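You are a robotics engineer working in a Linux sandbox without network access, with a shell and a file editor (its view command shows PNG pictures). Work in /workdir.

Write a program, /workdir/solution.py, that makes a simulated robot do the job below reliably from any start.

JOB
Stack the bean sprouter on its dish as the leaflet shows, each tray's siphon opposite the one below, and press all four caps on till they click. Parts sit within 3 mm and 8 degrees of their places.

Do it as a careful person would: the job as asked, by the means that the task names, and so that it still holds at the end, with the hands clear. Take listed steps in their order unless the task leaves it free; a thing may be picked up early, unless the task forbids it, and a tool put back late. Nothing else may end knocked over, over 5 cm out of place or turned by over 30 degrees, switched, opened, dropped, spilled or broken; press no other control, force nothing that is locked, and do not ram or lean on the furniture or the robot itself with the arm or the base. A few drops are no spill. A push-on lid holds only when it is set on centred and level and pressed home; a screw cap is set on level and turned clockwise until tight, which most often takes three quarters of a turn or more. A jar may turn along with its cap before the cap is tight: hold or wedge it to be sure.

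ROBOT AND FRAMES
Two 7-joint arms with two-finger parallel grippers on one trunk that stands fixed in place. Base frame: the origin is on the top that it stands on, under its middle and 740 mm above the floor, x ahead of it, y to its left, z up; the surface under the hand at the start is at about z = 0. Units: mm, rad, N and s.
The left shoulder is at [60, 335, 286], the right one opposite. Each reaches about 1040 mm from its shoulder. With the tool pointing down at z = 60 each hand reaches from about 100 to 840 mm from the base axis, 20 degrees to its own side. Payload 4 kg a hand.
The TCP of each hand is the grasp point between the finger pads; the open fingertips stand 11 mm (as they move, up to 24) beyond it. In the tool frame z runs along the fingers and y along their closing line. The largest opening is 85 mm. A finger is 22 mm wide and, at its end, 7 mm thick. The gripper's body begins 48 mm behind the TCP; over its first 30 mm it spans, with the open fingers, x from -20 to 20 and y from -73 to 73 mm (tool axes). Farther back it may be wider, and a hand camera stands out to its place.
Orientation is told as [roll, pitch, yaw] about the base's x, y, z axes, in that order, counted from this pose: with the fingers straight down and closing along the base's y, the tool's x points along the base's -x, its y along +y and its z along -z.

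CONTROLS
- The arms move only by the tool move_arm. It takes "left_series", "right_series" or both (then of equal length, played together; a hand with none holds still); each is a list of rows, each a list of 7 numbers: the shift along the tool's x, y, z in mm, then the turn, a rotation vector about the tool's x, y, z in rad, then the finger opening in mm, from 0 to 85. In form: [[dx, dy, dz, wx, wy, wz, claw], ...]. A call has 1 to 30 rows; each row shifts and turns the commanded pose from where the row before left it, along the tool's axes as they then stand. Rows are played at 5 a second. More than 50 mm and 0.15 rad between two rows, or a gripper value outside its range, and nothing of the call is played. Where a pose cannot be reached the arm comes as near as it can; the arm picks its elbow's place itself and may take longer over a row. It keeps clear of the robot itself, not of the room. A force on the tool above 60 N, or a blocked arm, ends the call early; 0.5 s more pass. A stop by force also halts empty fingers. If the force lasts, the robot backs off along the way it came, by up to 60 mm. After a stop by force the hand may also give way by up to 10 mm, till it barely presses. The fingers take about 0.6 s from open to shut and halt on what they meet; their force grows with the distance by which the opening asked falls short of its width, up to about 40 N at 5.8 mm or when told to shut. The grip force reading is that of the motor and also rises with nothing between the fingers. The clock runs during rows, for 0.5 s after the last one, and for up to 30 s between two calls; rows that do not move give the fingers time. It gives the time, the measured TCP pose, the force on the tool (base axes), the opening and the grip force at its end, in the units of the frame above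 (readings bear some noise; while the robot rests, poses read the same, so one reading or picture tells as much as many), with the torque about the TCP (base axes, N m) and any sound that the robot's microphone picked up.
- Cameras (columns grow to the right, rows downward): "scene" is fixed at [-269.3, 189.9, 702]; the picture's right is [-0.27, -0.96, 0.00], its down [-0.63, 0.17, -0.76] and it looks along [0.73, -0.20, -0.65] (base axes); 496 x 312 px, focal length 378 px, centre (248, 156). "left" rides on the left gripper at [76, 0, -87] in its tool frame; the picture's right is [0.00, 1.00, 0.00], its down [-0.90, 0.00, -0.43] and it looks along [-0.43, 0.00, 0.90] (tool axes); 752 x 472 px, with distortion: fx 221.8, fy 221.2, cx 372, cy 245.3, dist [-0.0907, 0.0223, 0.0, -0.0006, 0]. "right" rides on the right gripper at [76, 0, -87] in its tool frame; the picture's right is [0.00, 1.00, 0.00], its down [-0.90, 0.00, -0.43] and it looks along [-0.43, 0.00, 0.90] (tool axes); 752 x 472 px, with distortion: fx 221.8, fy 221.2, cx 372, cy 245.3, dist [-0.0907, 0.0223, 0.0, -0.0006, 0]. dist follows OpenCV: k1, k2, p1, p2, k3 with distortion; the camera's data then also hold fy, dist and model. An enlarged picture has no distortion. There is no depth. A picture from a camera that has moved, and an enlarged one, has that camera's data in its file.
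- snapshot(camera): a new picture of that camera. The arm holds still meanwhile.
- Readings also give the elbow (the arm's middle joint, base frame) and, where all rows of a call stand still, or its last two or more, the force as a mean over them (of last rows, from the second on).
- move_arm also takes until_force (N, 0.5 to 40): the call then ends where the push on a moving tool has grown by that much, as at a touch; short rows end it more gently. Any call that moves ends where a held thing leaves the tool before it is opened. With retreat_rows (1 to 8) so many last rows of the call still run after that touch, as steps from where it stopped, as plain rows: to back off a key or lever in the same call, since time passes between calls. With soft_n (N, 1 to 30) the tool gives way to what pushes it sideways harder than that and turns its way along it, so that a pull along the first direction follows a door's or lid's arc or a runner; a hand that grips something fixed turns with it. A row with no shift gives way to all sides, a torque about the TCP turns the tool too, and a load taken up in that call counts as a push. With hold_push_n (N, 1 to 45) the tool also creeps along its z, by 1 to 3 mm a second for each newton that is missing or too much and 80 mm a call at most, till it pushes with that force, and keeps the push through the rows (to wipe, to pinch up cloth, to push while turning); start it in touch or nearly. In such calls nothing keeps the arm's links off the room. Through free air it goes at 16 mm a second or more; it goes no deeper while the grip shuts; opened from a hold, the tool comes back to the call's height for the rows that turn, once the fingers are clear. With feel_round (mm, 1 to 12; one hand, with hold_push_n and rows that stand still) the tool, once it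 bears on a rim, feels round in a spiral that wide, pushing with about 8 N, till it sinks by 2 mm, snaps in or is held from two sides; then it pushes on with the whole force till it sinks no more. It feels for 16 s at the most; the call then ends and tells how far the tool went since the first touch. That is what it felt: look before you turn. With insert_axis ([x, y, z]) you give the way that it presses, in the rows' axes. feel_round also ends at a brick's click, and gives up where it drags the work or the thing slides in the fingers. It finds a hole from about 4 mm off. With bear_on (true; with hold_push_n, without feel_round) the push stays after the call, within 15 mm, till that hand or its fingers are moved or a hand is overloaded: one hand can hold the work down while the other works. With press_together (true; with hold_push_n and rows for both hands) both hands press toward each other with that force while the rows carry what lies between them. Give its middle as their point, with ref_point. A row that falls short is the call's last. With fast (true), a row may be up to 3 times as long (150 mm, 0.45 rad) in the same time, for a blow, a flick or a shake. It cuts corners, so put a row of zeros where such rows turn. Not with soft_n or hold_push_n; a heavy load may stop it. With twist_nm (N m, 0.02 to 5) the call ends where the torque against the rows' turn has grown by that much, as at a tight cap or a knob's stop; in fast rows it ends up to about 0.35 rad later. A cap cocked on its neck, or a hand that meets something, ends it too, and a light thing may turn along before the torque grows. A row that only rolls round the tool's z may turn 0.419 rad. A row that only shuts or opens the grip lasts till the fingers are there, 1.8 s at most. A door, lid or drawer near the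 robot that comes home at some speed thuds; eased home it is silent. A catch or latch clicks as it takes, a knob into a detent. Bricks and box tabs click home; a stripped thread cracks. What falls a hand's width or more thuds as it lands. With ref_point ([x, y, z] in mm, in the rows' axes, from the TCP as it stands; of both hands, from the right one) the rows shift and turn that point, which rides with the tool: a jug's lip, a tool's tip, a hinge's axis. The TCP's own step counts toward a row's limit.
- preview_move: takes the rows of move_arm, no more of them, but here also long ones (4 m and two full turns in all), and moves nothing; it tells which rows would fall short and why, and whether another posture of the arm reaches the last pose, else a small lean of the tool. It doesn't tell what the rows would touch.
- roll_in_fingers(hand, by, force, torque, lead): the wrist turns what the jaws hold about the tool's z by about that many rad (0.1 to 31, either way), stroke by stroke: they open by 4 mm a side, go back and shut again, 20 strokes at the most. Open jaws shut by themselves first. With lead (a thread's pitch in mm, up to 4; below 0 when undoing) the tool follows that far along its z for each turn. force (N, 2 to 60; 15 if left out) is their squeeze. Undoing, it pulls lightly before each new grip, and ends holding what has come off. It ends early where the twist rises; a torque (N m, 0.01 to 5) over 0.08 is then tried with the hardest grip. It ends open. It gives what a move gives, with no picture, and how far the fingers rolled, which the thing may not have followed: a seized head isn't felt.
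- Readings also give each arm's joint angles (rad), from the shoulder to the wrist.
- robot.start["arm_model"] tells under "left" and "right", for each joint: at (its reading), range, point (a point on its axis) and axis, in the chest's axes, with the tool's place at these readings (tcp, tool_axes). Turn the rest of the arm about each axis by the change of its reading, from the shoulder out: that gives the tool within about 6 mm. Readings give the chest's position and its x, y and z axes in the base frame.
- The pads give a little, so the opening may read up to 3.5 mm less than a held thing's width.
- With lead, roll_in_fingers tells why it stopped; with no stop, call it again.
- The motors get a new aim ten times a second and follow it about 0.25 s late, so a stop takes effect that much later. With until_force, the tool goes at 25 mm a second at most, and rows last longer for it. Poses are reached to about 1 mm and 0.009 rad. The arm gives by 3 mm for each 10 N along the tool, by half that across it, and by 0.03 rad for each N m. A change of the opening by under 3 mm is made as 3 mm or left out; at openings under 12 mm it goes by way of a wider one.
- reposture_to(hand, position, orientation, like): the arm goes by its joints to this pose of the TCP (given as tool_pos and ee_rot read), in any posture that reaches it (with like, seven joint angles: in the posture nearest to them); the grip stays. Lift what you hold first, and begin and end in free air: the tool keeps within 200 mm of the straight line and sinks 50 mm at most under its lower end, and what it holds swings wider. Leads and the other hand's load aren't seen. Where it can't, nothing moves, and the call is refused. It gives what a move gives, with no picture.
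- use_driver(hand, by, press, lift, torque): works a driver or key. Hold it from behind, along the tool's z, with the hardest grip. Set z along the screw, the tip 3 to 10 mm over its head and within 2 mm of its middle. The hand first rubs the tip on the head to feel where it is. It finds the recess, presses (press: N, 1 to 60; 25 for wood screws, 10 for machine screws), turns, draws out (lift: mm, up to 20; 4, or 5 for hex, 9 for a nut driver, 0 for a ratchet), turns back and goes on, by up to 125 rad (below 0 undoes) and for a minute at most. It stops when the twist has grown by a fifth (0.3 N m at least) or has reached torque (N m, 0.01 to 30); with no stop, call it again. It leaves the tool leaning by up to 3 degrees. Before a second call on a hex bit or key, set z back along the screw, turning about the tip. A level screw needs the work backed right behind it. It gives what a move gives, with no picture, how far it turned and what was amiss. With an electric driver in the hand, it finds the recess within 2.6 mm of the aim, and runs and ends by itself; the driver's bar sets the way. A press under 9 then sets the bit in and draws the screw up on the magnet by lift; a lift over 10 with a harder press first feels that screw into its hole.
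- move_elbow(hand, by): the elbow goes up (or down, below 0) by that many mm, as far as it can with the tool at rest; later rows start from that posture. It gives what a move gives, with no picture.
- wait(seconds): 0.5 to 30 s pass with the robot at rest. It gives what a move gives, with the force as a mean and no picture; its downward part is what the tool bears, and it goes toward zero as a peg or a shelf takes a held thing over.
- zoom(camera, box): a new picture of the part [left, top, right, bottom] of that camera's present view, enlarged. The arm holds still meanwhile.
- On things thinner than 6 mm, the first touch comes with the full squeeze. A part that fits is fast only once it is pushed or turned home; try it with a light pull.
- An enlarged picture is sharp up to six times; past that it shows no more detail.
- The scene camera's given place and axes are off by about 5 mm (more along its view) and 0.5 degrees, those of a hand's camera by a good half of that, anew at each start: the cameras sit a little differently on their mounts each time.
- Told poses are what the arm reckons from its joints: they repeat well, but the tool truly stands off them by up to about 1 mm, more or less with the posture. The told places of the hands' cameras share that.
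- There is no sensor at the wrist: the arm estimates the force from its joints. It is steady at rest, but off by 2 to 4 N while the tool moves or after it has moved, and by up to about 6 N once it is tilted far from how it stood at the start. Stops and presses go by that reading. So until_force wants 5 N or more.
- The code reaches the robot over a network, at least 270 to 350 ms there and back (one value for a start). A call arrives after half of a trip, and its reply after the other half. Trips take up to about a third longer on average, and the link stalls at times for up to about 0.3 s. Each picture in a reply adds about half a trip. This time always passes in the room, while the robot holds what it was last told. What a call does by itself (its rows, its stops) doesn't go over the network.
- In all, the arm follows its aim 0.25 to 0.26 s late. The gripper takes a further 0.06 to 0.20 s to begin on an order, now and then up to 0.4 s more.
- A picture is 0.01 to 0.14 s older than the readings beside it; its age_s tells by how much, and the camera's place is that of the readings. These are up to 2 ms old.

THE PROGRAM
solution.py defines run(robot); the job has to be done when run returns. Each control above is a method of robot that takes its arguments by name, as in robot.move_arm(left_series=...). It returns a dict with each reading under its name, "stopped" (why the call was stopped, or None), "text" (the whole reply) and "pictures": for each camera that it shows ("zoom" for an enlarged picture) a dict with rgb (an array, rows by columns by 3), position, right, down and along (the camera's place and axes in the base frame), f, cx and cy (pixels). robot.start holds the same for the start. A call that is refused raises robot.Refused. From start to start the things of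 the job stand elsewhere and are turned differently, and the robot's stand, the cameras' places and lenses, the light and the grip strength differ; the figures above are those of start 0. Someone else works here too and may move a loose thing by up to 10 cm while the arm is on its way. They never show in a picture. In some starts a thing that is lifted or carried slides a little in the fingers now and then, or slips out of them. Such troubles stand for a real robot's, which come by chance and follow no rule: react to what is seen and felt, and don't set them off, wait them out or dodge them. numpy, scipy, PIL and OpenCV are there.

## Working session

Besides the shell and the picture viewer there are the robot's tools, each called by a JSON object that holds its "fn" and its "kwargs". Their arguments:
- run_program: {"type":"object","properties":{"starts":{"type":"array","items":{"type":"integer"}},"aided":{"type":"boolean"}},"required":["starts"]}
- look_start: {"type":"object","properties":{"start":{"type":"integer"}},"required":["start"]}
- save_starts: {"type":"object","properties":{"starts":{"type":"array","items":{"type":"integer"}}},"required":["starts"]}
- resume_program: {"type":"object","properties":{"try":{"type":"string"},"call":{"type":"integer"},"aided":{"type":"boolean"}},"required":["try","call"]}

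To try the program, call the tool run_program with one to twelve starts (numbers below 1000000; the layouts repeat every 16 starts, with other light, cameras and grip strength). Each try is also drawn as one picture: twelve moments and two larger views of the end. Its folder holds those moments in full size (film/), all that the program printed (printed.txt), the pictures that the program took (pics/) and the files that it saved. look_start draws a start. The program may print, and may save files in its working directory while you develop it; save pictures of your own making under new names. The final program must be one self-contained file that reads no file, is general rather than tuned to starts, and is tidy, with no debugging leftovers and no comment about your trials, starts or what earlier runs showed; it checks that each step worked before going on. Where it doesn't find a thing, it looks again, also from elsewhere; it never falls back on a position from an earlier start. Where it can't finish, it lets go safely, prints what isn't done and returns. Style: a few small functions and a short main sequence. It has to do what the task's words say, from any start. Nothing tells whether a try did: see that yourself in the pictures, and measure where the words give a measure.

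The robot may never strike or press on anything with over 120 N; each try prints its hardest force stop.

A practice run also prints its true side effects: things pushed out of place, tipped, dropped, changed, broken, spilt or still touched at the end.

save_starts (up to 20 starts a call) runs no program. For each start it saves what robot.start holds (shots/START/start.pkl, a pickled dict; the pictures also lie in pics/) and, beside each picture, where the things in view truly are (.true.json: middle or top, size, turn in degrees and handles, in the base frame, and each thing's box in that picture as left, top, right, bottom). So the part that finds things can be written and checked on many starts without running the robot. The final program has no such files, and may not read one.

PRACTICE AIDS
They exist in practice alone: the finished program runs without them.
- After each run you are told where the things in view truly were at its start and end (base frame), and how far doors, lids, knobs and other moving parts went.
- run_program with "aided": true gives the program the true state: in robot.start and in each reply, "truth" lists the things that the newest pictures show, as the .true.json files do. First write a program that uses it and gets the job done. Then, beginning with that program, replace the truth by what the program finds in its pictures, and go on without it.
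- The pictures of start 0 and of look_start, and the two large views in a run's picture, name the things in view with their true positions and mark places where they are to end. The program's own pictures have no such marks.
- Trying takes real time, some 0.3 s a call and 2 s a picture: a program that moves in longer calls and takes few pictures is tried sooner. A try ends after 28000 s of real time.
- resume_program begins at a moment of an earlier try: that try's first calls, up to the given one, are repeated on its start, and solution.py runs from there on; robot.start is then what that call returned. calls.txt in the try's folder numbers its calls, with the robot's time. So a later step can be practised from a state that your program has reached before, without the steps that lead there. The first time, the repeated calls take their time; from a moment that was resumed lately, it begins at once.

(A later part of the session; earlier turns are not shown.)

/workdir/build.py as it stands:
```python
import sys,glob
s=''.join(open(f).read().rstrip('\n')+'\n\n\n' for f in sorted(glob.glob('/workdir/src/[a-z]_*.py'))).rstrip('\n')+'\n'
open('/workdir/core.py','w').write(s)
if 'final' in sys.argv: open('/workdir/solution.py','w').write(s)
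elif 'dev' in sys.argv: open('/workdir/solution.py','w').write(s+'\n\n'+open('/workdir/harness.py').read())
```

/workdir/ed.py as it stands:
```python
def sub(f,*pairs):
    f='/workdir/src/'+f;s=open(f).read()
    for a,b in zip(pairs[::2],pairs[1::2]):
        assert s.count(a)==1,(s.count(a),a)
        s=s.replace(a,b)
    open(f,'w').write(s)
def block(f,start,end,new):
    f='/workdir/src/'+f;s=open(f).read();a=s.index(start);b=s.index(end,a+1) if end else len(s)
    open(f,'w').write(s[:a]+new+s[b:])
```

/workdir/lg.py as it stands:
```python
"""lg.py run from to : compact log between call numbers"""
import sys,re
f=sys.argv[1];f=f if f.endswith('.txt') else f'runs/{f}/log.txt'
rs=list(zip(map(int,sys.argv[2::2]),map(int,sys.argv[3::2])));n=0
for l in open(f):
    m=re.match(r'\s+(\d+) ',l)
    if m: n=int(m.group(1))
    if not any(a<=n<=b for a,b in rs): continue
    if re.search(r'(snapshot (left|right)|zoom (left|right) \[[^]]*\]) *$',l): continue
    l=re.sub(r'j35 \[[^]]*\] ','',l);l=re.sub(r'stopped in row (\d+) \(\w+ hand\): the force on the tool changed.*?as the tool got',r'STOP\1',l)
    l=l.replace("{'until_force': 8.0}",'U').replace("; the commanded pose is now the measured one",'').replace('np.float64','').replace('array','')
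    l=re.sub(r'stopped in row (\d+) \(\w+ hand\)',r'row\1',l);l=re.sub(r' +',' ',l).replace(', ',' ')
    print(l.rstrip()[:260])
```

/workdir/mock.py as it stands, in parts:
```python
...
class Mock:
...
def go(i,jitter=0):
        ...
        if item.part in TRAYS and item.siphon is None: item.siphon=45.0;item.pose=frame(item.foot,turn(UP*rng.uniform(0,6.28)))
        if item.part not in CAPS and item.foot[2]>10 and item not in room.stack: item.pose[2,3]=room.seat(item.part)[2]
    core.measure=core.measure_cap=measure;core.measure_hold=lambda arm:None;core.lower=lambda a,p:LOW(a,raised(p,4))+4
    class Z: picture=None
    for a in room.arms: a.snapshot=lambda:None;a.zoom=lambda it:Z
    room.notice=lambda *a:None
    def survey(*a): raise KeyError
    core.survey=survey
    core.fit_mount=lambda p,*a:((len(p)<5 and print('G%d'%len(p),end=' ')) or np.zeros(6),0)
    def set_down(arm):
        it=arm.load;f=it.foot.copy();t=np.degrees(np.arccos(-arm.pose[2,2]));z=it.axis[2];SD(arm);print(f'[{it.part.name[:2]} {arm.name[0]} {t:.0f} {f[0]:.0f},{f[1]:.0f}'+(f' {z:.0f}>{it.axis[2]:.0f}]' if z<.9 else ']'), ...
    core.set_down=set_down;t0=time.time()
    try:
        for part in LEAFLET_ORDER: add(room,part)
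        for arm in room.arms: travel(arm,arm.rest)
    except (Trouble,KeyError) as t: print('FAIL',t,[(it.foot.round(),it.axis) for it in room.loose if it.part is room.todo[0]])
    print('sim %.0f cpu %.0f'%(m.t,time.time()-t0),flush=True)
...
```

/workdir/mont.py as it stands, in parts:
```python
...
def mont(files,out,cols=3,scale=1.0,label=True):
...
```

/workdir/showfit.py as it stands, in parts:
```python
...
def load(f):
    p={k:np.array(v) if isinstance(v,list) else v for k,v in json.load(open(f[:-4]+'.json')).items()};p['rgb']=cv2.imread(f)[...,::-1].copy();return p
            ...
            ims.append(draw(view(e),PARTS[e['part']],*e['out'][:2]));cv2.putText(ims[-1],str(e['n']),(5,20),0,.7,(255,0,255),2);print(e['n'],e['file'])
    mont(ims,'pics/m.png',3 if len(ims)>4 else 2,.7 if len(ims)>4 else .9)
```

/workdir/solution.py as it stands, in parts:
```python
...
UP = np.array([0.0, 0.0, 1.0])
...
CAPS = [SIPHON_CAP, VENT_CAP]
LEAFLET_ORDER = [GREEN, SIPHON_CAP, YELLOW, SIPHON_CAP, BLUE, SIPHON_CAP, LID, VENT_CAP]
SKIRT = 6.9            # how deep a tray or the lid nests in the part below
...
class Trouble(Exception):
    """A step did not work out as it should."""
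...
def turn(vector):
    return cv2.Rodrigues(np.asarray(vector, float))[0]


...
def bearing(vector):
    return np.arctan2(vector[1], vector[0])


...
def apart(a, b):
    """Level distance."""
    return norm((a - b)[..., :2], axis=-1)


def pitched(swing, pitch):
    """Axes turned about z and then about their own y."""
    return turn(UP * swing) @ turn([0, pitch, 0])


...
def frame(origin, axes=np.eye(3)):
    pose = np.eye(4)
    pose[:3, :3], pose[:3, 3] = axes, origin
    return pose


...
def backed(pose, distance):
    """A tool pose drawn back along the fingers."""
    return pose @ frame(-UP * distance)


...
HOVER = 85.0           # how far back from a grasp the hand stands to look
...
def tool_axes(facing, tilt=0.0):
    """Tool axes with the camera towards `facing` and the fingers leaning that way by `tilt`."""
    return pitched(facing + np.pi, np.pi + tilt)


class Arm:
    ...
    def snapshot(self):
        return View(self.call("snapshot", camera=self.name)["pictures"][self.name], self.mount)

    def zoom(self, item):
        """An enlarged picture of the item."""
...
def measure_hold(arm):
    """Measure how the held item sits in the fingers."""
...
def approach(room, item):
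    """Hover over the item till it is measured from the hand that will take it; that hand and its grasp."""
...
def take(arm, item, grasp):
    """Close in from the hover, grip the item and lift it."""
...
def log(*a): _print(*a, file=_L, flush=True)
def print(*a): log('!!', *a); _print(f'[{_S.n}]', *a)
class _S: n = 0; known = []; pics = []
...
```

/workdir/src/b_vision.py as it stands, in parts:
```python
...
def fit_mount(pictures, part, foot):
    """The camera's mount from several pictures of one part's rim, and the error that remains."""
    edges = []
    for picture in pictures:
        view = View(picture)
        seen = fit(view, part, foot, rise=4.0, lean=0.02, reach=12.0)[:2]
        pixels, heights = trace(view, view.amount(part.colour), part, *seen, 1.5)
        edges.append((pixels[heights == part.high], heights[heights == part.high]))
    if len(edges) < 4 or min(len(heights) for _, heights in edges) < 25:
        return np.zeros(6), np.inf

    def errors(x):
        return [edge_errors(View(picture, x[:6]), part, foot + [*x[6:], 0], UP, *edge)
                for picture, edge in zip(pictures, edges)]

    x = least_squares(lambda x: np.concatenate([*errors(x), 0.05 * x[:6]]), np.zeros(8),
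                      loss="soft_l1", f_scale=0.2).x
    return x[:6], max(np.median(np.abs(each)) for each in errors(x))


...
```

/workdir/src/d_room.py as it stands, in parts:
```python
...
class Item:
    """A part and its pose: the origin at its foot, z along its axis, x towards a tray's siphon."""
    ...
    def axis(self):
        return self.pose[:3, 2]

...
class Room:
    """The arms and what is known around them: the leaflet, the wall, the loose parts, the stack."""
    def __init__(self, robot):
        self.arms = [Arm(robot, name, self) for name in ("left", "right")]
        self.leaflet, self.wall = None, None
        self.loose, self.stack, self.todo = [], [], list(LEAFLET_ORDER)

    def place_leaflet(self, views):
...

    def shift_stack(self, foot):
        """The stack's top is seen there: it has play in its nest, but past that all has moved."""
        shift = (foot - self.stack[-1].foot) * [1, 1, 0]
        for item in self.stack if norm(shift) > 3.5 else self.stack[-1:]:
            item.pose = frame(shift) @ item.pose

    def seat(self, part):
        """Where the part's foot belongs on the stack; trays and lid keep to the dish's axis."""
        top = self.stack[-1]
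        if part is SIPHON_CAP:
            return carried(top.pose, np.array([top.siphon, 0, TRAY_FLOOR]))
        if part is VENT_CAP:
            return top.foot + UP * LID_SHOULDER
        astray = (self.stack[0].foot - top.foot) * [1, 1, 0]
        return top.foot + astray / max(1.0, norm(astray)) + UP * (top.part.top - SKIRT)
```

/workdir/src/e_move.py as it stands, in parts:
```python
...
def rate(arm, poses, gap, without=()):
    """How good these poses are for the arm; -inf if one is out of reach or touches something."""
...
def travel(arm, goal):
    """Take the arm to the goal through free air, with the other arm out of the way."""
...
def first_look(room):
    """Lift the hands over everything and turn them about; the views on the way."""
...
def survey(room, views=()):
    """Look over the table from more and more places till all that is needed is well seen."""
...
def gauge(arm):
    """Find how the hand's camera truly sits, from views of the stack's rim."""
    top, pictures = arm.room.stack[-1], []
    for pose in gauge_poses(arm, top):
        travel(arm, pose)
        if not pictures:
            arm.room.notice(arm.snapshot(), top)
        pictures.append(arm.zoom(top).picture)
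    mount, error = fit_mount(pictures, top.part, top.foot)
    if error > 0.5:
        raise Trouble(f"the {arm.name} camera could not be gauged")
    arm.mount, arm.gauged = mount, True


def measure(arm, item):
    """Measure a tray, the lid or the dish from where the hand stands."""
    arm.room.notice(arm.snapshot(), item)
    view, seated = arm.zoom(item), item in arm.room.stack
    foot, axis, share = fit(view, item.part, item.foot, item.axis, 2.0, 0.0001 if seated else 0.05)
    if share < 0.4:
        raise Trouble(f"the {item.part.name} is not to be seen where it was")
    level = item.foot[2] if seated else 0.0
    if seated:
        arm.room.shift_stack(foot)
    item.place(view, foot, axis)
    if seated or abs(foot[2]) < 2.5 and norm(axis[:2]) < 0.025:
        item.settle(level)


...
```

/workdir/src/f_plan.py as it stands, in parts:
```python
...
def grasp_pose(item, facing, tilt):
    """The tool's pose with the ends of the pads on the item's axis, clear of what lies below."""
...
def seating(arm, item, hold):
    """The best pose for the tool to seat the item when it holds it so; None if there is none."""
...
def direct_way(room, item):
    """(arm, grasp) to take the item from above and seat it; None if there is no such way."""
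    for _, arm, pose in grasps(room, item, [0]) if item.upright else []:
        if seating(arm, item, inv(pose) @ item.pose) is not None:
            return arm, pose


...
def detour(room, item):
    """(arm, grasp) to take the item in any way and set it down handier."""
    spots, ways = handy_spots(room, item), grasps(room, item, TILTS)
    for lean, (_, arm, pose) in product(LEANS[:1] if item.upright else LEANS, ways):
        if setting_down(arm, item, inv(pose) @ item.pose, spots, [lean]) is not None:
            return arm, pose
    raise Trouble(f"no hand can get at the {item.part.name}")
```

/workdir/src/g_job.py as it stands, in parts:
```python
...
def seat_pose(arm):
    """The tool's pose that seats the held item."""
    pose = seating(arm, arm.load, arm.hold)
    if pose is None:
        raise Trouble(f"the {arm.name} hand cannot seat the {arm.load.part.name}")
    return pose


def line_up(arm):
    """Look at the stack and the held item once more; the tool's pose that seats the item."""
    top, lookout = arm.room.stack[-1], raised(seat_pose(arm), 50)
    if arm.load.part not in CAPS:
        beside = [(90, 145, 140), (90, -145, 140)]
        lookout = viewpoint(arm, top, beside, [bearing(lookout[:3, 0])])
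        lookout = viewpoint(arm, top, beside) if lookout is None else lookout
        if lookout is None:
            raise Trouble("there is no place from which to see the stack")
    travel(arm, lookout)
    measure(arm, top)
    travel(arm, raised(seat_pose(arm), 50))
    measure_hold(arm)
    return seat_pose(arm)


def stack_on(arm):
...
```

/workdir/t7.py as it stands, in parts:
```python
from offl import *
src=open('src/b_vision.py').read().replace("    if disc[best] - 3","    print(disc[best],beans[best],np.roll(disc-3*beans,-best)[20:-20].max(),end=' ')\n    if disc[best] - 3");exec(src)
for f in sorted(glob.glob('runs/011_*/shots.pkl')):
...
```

```bash
cd /workdir; cat > /tmp/e.py <<'E'
from ed import *
sub('b_vision.py','''    """The camera's mount from several pictures of one part's rim, and the error that remains."""''',
'''    """The camera's mount and the part's foot from several pictures of its rim, and the error left."""''',
'''        return np.zeros(6), np.inf
''','''        return np.zeros(6), foot, np.inf
''',
'''    return x[:6], max(np.median''','''    return x[:6], foot + [*x[6:], 0], max(np.median''')
sub('d_room.py','''        self.loose, self.stack, self.todo = [], [], list(LEAFLET_ORDER)
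''','''        self.loose, self.stack, self.centres, self.todo = [], [], [], list(LEAFLET_ORDER)
''')
block('d_room.py','    def shift_stack(','    def seat(','''    def shift_stack(self, foot):
        """The stack's top is seen there."""
        shift = frame((foot - self.stack[-1].foot) * [1, 1, 0])
        for item in self.stack:
            item.pose = shift @ item.pose

    def centre_stack(self, foot, weight=1):
        """The stack's top is measured there; earlier measurements count too, unless it was moved."""
        self.shift_stack(foot)
        if self.centres and apart(np.mean(self.centres, 0), foot) > 4.5:
            self.centres = []
        self.centres += [foot] * weight

''')
sub('d_room.py','''trays and lid keep to the dish's axis."""''','''trays and lid keep to its mean axis."""''',
'''        astray = (self.stack[0].foot - top.foot) * [1, 1, 0]
        return top.foot + astray / max(1.0, norm(astray)) + UP * (top.part.top - SKIRT)''',
'''        astray = (np.mean(self.centres or [top.foot], 0) - top.foot) * [1, 1, 0]
        return top.foot + astray / max(1.0, norm(astray) / 2) + UP * (top.part.top - SKIRT)''')
sub('e_move.py','''    mount, error = fit_mount(''','''    mount, foot, error = fit_mount(''',
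'''    arm.mount, arm.gauged = mount, True
''','''    arm.mount, arm.gauged = mount, True
    arm.room.centre_stack(foot, weight=3)
''','''        arm.room.shift_stack(foot)
    item.place''','''        arm.room.centre_stack(foot)
    item.place''')
sub('f_plan.py','''        if seating(arm, item, inv(pose) @ item.pose) is not None:
            return arm, pose
''','''        holds = [inv(pose) @ item.pose @ frame(0.0, turn(UP * slack)) for slack in (-0.12, 0.12)]
        if all(seating(arm, item, hold) is not None for hold in holds):
            return arm, pose
''')
E
PYTHONPATH=. python3 /tmp/e.py; sed -i 's/or np.zeros(6),0)/or np.zeros(6),a[1],0)/' mock.py; grep -n "capped\|\.siphon" src/*.py | head -20
cat > probe3.py <<'E'
_T = []
def true_cap(item):
    c = [e for e in _S.known if 'cap' in e[0] and e[0].split()[0] == item.part.name.split()[0] and apart(np.array(e[1], float), item.base) < 40]
    return c[-1] if c else None
def shots(arm, item, tag):
    for facing, h in ((0.0, 85), (1.6, 85), (-1.2, 85), (0.0, 250)):
        pose = frame(item.base + UP * (30 + h), tool_axes(bearing(item.base - arm.shoulder) + facing))
        if rate(arm, [pose], 85) > -np.inf:
            travel(arm, pose); shot(arm, item, tag)
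def shot(arm, item, tag):
    s = arm.snapshot(); z = arm.zoom(Item(item.part, item.base))
    _T.append(dict(n=_S.n, tag=tag, part=item.part.name, snap=s.picture, zoom=z.picture, mount=arm.mount, pose=item.pose.copy(), true=true_cap(item), tool=arm.pose))
    pickle.dump(_T, open('caps.pkl', 'wb'))
def _run(robot):
    room = Room(robot); survey(room, first_look(room))
    for arm in room.arms: gauge(arm)
    for part in CAPS:
        item = min((i for i in room.loose if i.part is part), key=lambda i: apart(i.foot, np.array([450, 0, 0])))
        arm, grasp = approach(room, item); shot(arm, item, 'up')
        item.pose = item.pose @ frame(UP * part.top, pitched(0, np.pi))
        for tag in ('lying', 'inverted'):
            arm, grasp = detour(room, item)
            travel(arm, backed(grasp, HOVER)); shot(arm, item, 'hover')
            t = true_cap(item); log('TRUE', t, item.base, item.axis)
            if tag == 'inverted':
                item.pose = frame((np.array(t[1]) - item.base) * [1, 1, 0]) @ item.pose
                arm, grasp = detour(room, item); travel(arm, backed(grasp, HOVER))
            take(arm, item, grasp); set_down(arm); shot(arm, item, tag); shots(arm, item, tag)
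            print(tag, true_cap(item), item.base, item.axis)
        pose = backed(grasp_pose(item, bearing(item.base - arm.shoulder), -0.6), HOVER)
        if rate(arm, [pose], 85) > -np.inf: travel(arm, pose); shot(arm, item, 'inverted')
    for arm in room.arms: travel(arm, arm.rest)
E
python3 build.py dev; cat probe3.py >> solution.py; timeout 300 python3 mock.py 8 11
```

```text
src/d_room.py:14:        self.siphon, self.capped = None, False
src/d_room.py:43:        siphon = find_siphon(view, self.part, foot, axis) if self.part in TRAYS and not self.capped else None
src/d_room.py:46:            yaw, self.siphon = bearing(local), norm(local[:2])
src/d_room.py:184:            return carried(top.pose, np.array([top.siphon, 0, TRAY_FLOOR]))
src/f_plan.py:41:    keyed = item.siphon is not None and top.part in TRAYS
src/g_job.py:182:    arm.room.stack[-1].capped = True
layout 8 8 [421.  65.] sim 368 cpu 2
layout 11 8 [214. 101.] sim 407 cpu 2
```

{"fn": "run_program", "kwargs": {"starts": [8,9], "aided": true}}

```text
start 8: the program crashed; ended at 90 s after 38 calls; force stops 0; side effects: none; picture: runs/019_start8/film.png
truly, at the start (base frame, mm): drip dish middle [416.0, 67.0, 18.0], turned -171.0 degrees; sprouting tray middle [357.0, -208.0, 23.0], turned -70.0 degrees; sprouting tray middle [566.0, -293.0, 23.0], turned -88.0 degrees; sprouting tray middle [566.0, 404.0, 23.0], turned 78.0 degrees; sprouter lid middle [298.0, 274.0, 19.0], turned -83.0 degrees; siphon cap middle [458.0, -335.0, 11.0], turned -14.0 degrees; siphon cap middle [356.0, -435.0, 11.0], turned 112.0 degrees; siphon cap middle [505.0, 208.0, 11.0], turned 170.0 degrees; vent cap middle [442.0, 528.0, 9.0], turned -36.0 degrees; leaflet middle [674.0, 28.0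, 133.0], turned -90.0 degrees
truly, at the end (base frame, mm): drip dish middle [416.0, 67.0, 18.0], turned -171.0 degrees; sprouting tray middle [357.0, -208.0, 23.0], turned -70.0 degrees; sprouting tray middle [566.0, -293.0, 23.0], turned -88.0 degrees; sprouting tray middle [566.0, 404.0, 23.0], turned 78.0 degrees; sprouter lid middle [298.0, 274.0, 19.0], turned -83.0 degrees; siphon cap middle [458.0, -335.0, 11.0], turned -14.0 degrees; siphon cap middle [356.0, -435.0, 11.0], turned 112.0 degrees; siphon cap middle [505.0, 208.0, 11.0], turned 170.0 degrees; vent cap middle [442.0, 528.0, 9.0], turned -36.0 degrees; leaflet middle [674.0, 28.0, 133.0], turned -90.0 degrees
Traceback (most recent call last):
  File "solution.py", line 1220, in run
    try: _run(Spy(robot))
         ~~~~^^^^^^^^^^^^
  File "solution.py", line 1241, in _run
    arm, grasp = approach(room, item); shot(arm, item, 'up')
                 ~~~~~~~~^^^^^^^^^^^^
  File "solution.py", line 1211, in f
    r = g(*a, **k)
  File "solution.py", line 949, in approach
    arm, grasp = direct_way(room, item) or detour(room, item)
                 ~~~~~~~~~~^^^^^^^^^^^^
  File "solution.py", line 893, in direct_way
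    if all(seating(arm, item, hold) is not None for hold in holds):
       ~~~^^^^^^^^^^^^^^^^^^^^^^^^^^^^^^^^^^^^^^^^^^^^^^^^^^^^^^^^
  File "solution.py", line 893, in <genexpr>
    if all(seating(arm, item, hold) is not None for hold in holds):
           ~~~~~~~^^^^^^^^^^^^^^^^^
  File "solution.py", line 882, in seating
    top, seat = arm.room.stack[-1], arm.room.seat(item.part)
                                    ~~~~~~~~~~~~~^^^^^^^^^^^
  File "solution.py", line 656, in seat
    return carried(top.pose, np.array([top.siphon, 0, TRAY_FLOOR]))
  File "solution.py", line 101, in carried
    return points @ pose[:3, :3].T + pose[:3, 3]
           ~~~~~~~^~~~~~~~~~~~~~~~
TypeError: unsupported operand type(s) for *: 'NoneType' and 'float'

start 9: the program crashed; ended at 93 s after 38 calls; force stops 0; side effects: none; picture: runs/019_start9/film.png
truly, at the start (base frame, mm): drip dish middle [450.0, 52.0, 18.0], turned -120.0 degrees; sprouting tray middle [126.0, -176.0, 23.0], turned -111.0 degrees; sprouting tray middle [473.0, -247.0, 23.0], turned 107.0 degrees; sprouting tray middle [490.0, 293.0, 23.0], turned -115.0 degrees; sprouter lid middle [213.0, 189.0, 19.0], turned -130.0 degrees; siphon cap middle [377.0, -368.0, 11.0], turned 24.0 degrees; siphon cap middle [607.0, -376.0, 11.0], turned 39.0 degrees; siphon cap middle [474.0, 527.0, 11.0], turned -148.0 degrees; vent cap middle [515.0, 447.0, 9.0], turned 112.0 degrees; leaflet middle [674.0, 28.0, 133.0], turned -90.0 degrees
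truly, at the end (base frame, mm): drip dish middle [450.0, 52.0, 18.0], turned -120.0 degrees; sprouting tray middle [126.0, -176.0, 23.0], turned -111.0 degrees; sprouting tray middle [473.0, -247.0, 23.0], turned 107.0 degrees; sprouting tray middle [490.0, 293.0, 23.0], turned -115.0 degrees; sprouter lid middle [213.0, 189.0, 19.0], turned -130.0 degrees; siphon cap middle [377.0, -368.0, 11.0], turned 24.0 degrees; siphon cap middle [607.0, -376.0, 11.0], turned 39.0 degrees; siphon cap middle [474.0, 527.0, 11.0], turned -148.0 degrees; vent cap middle [515.0, 447.0, 9.0], turned 112.0 degrees; leaflet middle [674.0, 28.0, 133.0], turned -90.0 degrees
Traceback (most recent call last):
  File "solution.py", line 1220, in run
    try: _run(Spy(robot))
         ~~~~^^^^^^^^^^^^
  File "solution.py", line 1241, in _run
    arm, grasp = approach(room, item); shot(arm, item, 'up')
                 ~~~~~~~~^^^^^^^^^^^^
  File "solution.py", line 1211, in f
    r = g(*a, **k)
  File "solution.py", line 949, in approach
    arm, grasp = direct_way(room, item) or detour(room, item)
                 ~~~~~~~~~~^^^^^^^^^^^^
  File "solution.py", line 893, in direct_way
    if all(seating(arm, item, hold) is not None for hold in holds):
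       ~~~^^^^^^^^^^^^^^^^^^^^^^^^^^^^^^^^^^^^^^^^^^^^^^^^^^^^^^^^
  File "solution.py", line 893, in <genexpr>
    if all(seating(arm, item, hold) is not None for hold in holds):
           ~~~~~~~^^^^^^^^^^^^^^^^^
  File "solution.py", line 882, in seating
    top, seat = arm.room.stack[-1], arm.room.seat(item.part)
                                    ~~~~~~~~~~~~~^^^^^^^^^^^
  File "solution.py", line 656, in seat
    return carried(top.pose, np.array([top.siphon, 0, TRAY_FLOOR]))
  File "solution.py", line 101, in carried
    return points @ pose[:3, :3].T + pose[:3, 3]
           ~~~~~~~^~~~~~~~~~~~~~~~
TypeError: unsupported operand type(s) for *: 'NoneType' and 'float'
```

```bash
cd /workdir; cat > /tmp/e.py <<'E'
from ed import *
sub('g_job.py','''    measure_hold(arm)
    return seat_pose(arm)''','''    measure_hold(arm)
    if arm.load.part in TRAYS and arm.load.siphon is None:
        raise Trouble(f"the siphon of the {arm.load.part.name} was not seen")
    return seat_pose(arm)''')
E
PYTHONPATH=. python3 /tmp/e.py; sed -i 's/    for arm in room.arms: gauge(arm)/    for arm in room.arms: gauge(arm)\n    room.stack[-1].siphon = 45.0/' probe3.py; python3 build.py dev; cat probe3.py >> solution.py
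```

```text
(no output)
```

{"fn": "run_program", "kwargs": {"starts": [8,9], "aided": true}}

```text
start 8: the program ran to its end; ended at 407 s after 185 calls; force stops 0; side effects: none; picture: runs/020_start8/film.png
truly, at the start (base frame, mm): drip dish middle [416.0, 67.0, 18.0], turned -171.0 degrees; sprouting tray middle [357.0, -208.0, 23.0], turned -70.0 degrees; sprouting tray middle [566.0, -293.0, 23.0], turned -88.0 degrees; sprouting tray middle [566.0, 404.0, 23.0], turned 78.0 degrees; sprouter lid middle [298.0, 274.0, 19.0], turned -83.0 degrees; siphon cap middle [458.0, -335.0, 11.0], turned -14.0 degrees; siphon cap middle [356.0, -435.0, 11.0], turned 112.0 degrees; siphon cap middle [505.0, 208.0, 11.0], turned 170.0 degrees; vent cap middle [442.0, 528.0, 9.0], turned -36.0 degrees; leaflet middle [674.0, 28.0, 133.0], turned -90.0 degrees
truly, at the end (base frame, mm): drip dish middle [416.0, 67.0, 18.0], turned -171.0 degrees; sprouting tray middle [357.0, -208.0, 23.0], turned -70.0 degrees; sprouting tray middle [566.0, -293.0, 23.0], turned -88.0 degrees; sprouting tray middle [566.0, 404.0, 23.0], turned 78.0 degrees; sprouter lid middle [298.0, 274.0, 19.0], turned -83.0 degrees; siphon cap middle [458.0, -335.0, 11.0], turned -14.0 degrees; siphon cap middle [356.0, -435.0, 11.0], turned 112.0 degrees; siphon cap middle [217.0, -300.0, 11.0], turned -125.0 degrees; vent cap middle [482.0, -134.0, 9.0], turned 179.0 degrees
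[75] lying ('siphon cap', (218.0, -107.0, 9.0), 0, 90) [ 219.63 -108.85    0.  ] [ 0.35 -0.94  0.  ]
[107] inverted ('siphon cap', (217.0, -300.0, 11.0), 0, 180) [ 216. -297.    0.] [0. 0. 1.]
[148] lying ('vent cap', (221.0, -100.0, 16.0), 0, 90) [ 219.02 -107.48    0.  ] [ 0.34 -0.94  0.  ]
[183] inverted ('vent cap', (482.0, -134.0, 9.0), 0, 180) [ 480. -132.    0.] [0. 0. 1.]

start 9: the program crashed; ended at 326 s after 151 calls; force stops 0; side effects: none; picture: runs/020_start9/film.png
truly, at the start (base frame, mm): drip dish middle [450.0, 52.0, 18.0], turned -120.0 degrees; sprouting tray middle [126.0, -176.0, 23.0], turned -111.0 degrees; sprouting tray middle [473.0, -247.0, 23.0], turned 107.0 degrees; sprouting tray middle [490.0, 293.0, 23.0], turned -115.0 degrees; sprouter lid middle [213.0, 189.0, 19.0], turned -130.0 degrees; siphon cap middle [377.0, -368.0, 11.0], turned 24.0 degrees; siphon cap middle [607.0, -376.0, 11.0], turned 39.0 degrees; siphon cap middle [474.0, 527.0, 11.0], turned -148.0 degrees; vent cap middle [515.0, 447.0, 9.0], turned 112.0 degrees; leaflet middle [674.0, 28.0, 133.0], turned -90.0 degrees
truly, at the end (base frame, mm): 
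[72] lying ('siphon cap', (454.0, -98.0, 9.0), 0, 90) [456.03 -93.64   0.  ] [0.86 0.51 0.  ]
[110] inverted ('siphon cap', (512.0, -134.0, 12.0), 0, 177) [ 513. -132.    0.] [0. 0. 1.]
[148] lying None [353.61 -40.03   0.  ] [ 0.62 -0.78  0.  ]
Traceback (most recent call last):
  File "solution.py", line 1222, in run
    try: _run(Spy(robot))
         ~~~~^^^^^^^^^^^^
  File "solution.py", line 1251, in _run
    item.pose = frame((np.array(t[1]) - item.base) * [1, 1, 0]) @ item.pose
                                ~^^^
TypeError: 'NoneType' object is not subscriptable
```

```bash
cd /workdir; grep -E "vent|TRUE|cap \[" runs/020_start9/log.txt | tail -22 | cut -c1-250; cat mont.py; cat > t17.py <<'E'
import pickle,sys,cv2,numpy as np
from mont import mont
T=pickle.load(open(sys.argv[1]+'/caps.pkl','rb'));ims=[]
for e in T:
    im=e['zoom']['rgb'][...,::-1].copy();im=cv2.resize(im,(260,260*im.shape[0]//im.shape[1]));cv2.putText(im,'%d %s'%(e['n'],e['tag']),(3,16),0,.55,(255,0,255),1);ims.append(im)
mont(ims,'pics/m.png',7,.8)
E
python3 t17.py runs/020_start8
```

```text
  stock [('dish', [453, 53, 0]), ('green tray', [125, -176, 0]), ('yellow tray', [470, -237, 0]), ('blue tray', [490, 297, 0]), ('lid', [215, 186, 0]), ('vent cap', [514, 449, 0]), ('siphon cap', [609, -378, 0]), ('siphon cap', [377, -369, 0]), ('sip
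TRUE ('siphon cap', (377.0, -368.0, 11.0), 0, 0) [ 376.69 -367.57   -0.  ] [ 0.  0. -1.]
  51 t114 move r [385.6, -368.7, 103.5] [-0.   -0.61  3.02] j35 [-0.01  0.01] F [0.5, 0.0, -0.3] g 18.0 33.7    cap [378, -367, 82] y0 t0
  52 t117 repo r [326.1, -185.3, 101.6] [ 0.01 -0.08 -2.64] j35 [-0.02  0.02] F [-0.9, -0.5, -0.5] g 18.0 33.2    cap [330, -183, 79] y0 t30
  53 t120 repo r [441.8, -101.8, 101.4] [ 0.    0.44 -2.6 ] j35 [-0.01  0.04] F [0.5, -0.4, 1.0] g 18.0 33.7    cap [455, -94, 83] y0 t60
  54 t123 move r [442.3, -102.0, 53.7] [-0.    0.44 -2.6 ] j35 [0.01 0.04] F [0.0, -0.8, 0.3] g 18.0 33.6 {'until_force': 8.0}   cap [455, -94, 36] y0 t60
  55 t127 move r [442.1, -101.9, 30.8] [ 0.    0.44 -2.6 ] j35 [0.01 0.04] F [0.5, 0.4, 2.7] g 18.0 33.4 {'until_force': 8.0} stopped in row 14 (right hand): the force on the tool changed by as much as was asked; the commanded pose now lies on the ro
  56 t128 move r [442.4, -101.6, 30.8] [ 0.    0.43 -2.6 ] j35 [0.01 0.04] F [1.0, 0.7, 2.7] g 29.5 0.0    cap [454, -98, 9] y0 t90
TRUE ('siphon cap', (454.0, -98.0, 9.0), 0, 90) [456.03 -93.64   0.  ] [0.86 0.51 0.  ]
  82 t182 move l [465.5, -91.2, 100.3] [-0.   -0.49 -2.61] j35 [-0.03 -0.42] F [-1.8, -0.3, 0.7] g 18.0 33.8    cap [454, -98, 80] y0 t90
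  83 t184 repo l [465.4, -91.1, 160.5] [-0.   -0.49 -2.61] j35 [-0.02 -0.42] F [0.3, -2.9, 0.3] g 18.0 33.8    cap [454, -98, 140] y0 t90
  84 t187 repo l [451.2, -42.2, 147.5] [ 0.22 -0.12 -2.82] j35 [-0.01 -0.29] F [-1.1, -0.4, 0.5] g 18.0 34.4    cap [448, -49, 124] y0 t110
  85 t190 repo l [404.2, 31.5, 160.2] [ 0.3   0.29 -3.09] j35 [-0.01 -0.12] F [-1.3, -1.8, 0.8] g 18.0 33.6    cap [409, 24, 137] y0 t132
  86 t194 repo l [499.0, -117.1, 160.2] [-0.01  1.08  2.34] j35 [-0.01 -0.01] F [-0.2, 0.1, 0.3] g 18.0 33.5    cap [513, -132, 147] y0 t176
  87 t195 repo l [498.9, -116.7, 93.3] [-0.01  1.08  2.34] j35 [-0.01 -0.01] F [0.2, -0.8, -0.2] g 18.0 33.8    cap [513, -132, 80] y0 t176
  88 t198 move l [499.6, -117.4, 45.9] [-0.01  1.08  2.34] j35 [-0.01 -0.01] F [-0.8, -1.5, 3.5] g 18.0 33.7 {'until_force': 8.0}   cap [513, -132, 32] y0 t176
  89 t202 move l [498.3, -119.7, 25.6] [-0.01  1.06  2.34] j35 [-0.01 -0.02] F [-1.3, -1.2, 4.7] g 18.0 34.1 {'until_force': 8.0} stopped in row 14 (left hand): the force on the tool changed by as much as was asked; the commanded pose now lies on the
> approach  vent cap[514.49 448.85   0.  ]
    fit vent cap from [514.49 448.85   0.  ] to [514.58 446.29   0.  ] axis [-0. -0.] share 0.88
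TRUE ('vent cap', (515.0, 447.0, 9.0), 0, 0) [514.58 446.29   0.  ] [ 0.  0. -1.]
> take left vent cap[514.58 446.29  18.  ] [518.66 453.41  29.1 ]
TRUE None [353.61 -40.03   0.  ] [ 0.62 -0.78  0.  ]
import sys,cv2,numpy as np
def mont(files,out,cols=3,scale=1.0,label=True):
    ims=[cv2.imread(f) if isinstance(f,str) else f for f in files]
    ims=[cv2.resize(i,None,fx=scale,fy=scale,interpolation=cv2.INTER_AREA if scale<1 else cv2.INTER_CUBIC) for i in ims]
    H=max(i.shape[0] for i in ims);W=max(i.shape[1] for i in ims)
    rows=(len(ims)+cols-1)//cols
    M=np.zeros((rows*H,cols*W,3),np.uint8)
    for k,i in enumerate(ims):
        if label and isinstance(files[k],str): cv2.putText(i,files[k].split('/')[-1][:-4],(3,14),0,.45,(255,0,255),1)
        M[k//cols*H:k//cols*H+i.shape[0],k%cols*W:k%cols*W+i.shape[1]]=i
    cv2.imwrite(out,M)
if __name__=='__main__':
    mont(sys.argv[4:],sys.argv[1],int(sys.argv[2]),float(sys.argv[3]))
```

View /workdir/pics/m.png

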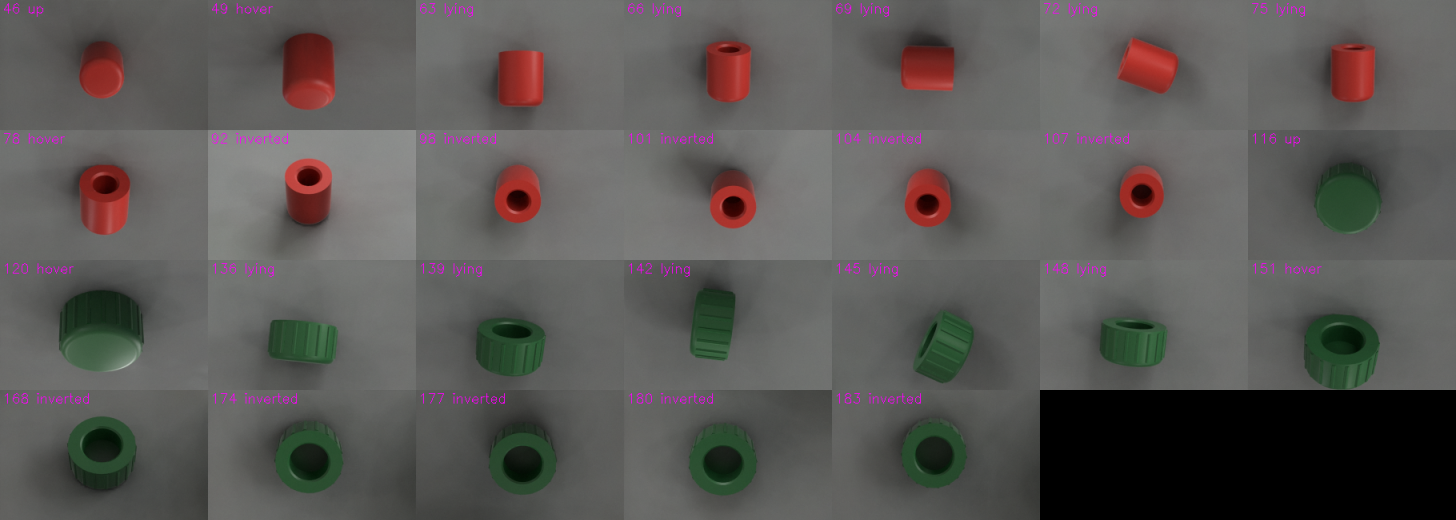

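```bash
cd /workdir; python3 lg.py 020_start9 120 137 | cut -c1-200; ls runs/020_start9/pics | tail -24 | head -8;  python3 t17.py runs/020_start9
```

```text
TRUE ('vent cap' (515.0 447.0 9.0) 0 0) [514.58 446.29 0. ] [ 0. 0. -1.]
> take left vent cap[514.58 446.29 18. ] [518.66 453.41 29.1 ]
 122 t265 move l [534.7 480.6 74.6] [ 0. -0.61 -2.1 ] F [0.1 -0.6 2.0] g 50.4 0.1
 123 t269 move l [518.6 453.9 29.6] [ 0. -0.61 -2.1 ] F [2.1 -0.9 1.9] g 50.4 0.1 U
 124 t270 move l [518.6 453.8 29.5] [ 0. -0.61 -2.1 ] F [2.0 -0.9 2.2] g 31.9 33.4
 125 t273 move l [518.6 453.8 99.8] [ 0. -0.61 -2.1 ] F [0.8 0.4 1.4] g 31.9 33.5
> set_down left
 126 t275 repo l [518.9 454.2 160.7] [ 0. -0.61 -2.1 ] F [0.0 -0.3 -0.4] g 31.9 33.6
 127 t278 repo l [515.3 190.1 130.2] [ 0.11 -0.08 -3. ] F [-0.3 -1.1 1.5] g 31.9 33.9
 128 t281 repo l [344.2 -28.2 160.0] [0. 0.44 2.24] F [0.5 -2.2 -0.7] g 31.9 34.0
 129 t283 repo l [344.4 -28.2 105.7] [0. 0.44 2.24] F [-1.1 -3.0 -0.2] g 31.9 33.6
> lower left [344.64 -28.38 35.8 ]
 130 t286 move l [344.5 -28.1 58.5] [0. 0.44 2.24] F [-0.3 -2.6 0.8] g 31.9 33.6 U
 131 t290 move l [344.7 -28.7 35.0] [0. 0.44 2.24] F [-2.1 -1.8 1.6] g 31.9 33.5 U STOP14
 short by -0.8
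 132 t291 move l [344.7 -28.7 35.0] [0. 0.44 2.24] F [-1.9 -1.7 1.6] g 43.7 0.0
 133 t293 move l [331.2 -11.8 80.7] [0. 0.44 2.24] F [-0.2 -0.5 -0.3] g 43.7 0.1
 134 t294 move l [321.4 0.4 112.4] [0. 0.44 2.24] F [0.7 -1.7 0.5] g 85.2 0.0
 137 t299 repo l [353.6 -39.9 114.6] [0. 0. 2.25] F [-0.8 -1.8 0.0] g 85.2 0.1
167_left.json
167_left.png
168_zoom.json
168_zoom.png
170_left.json
170_left.png
171_zoom.json
171_zoom.png
```

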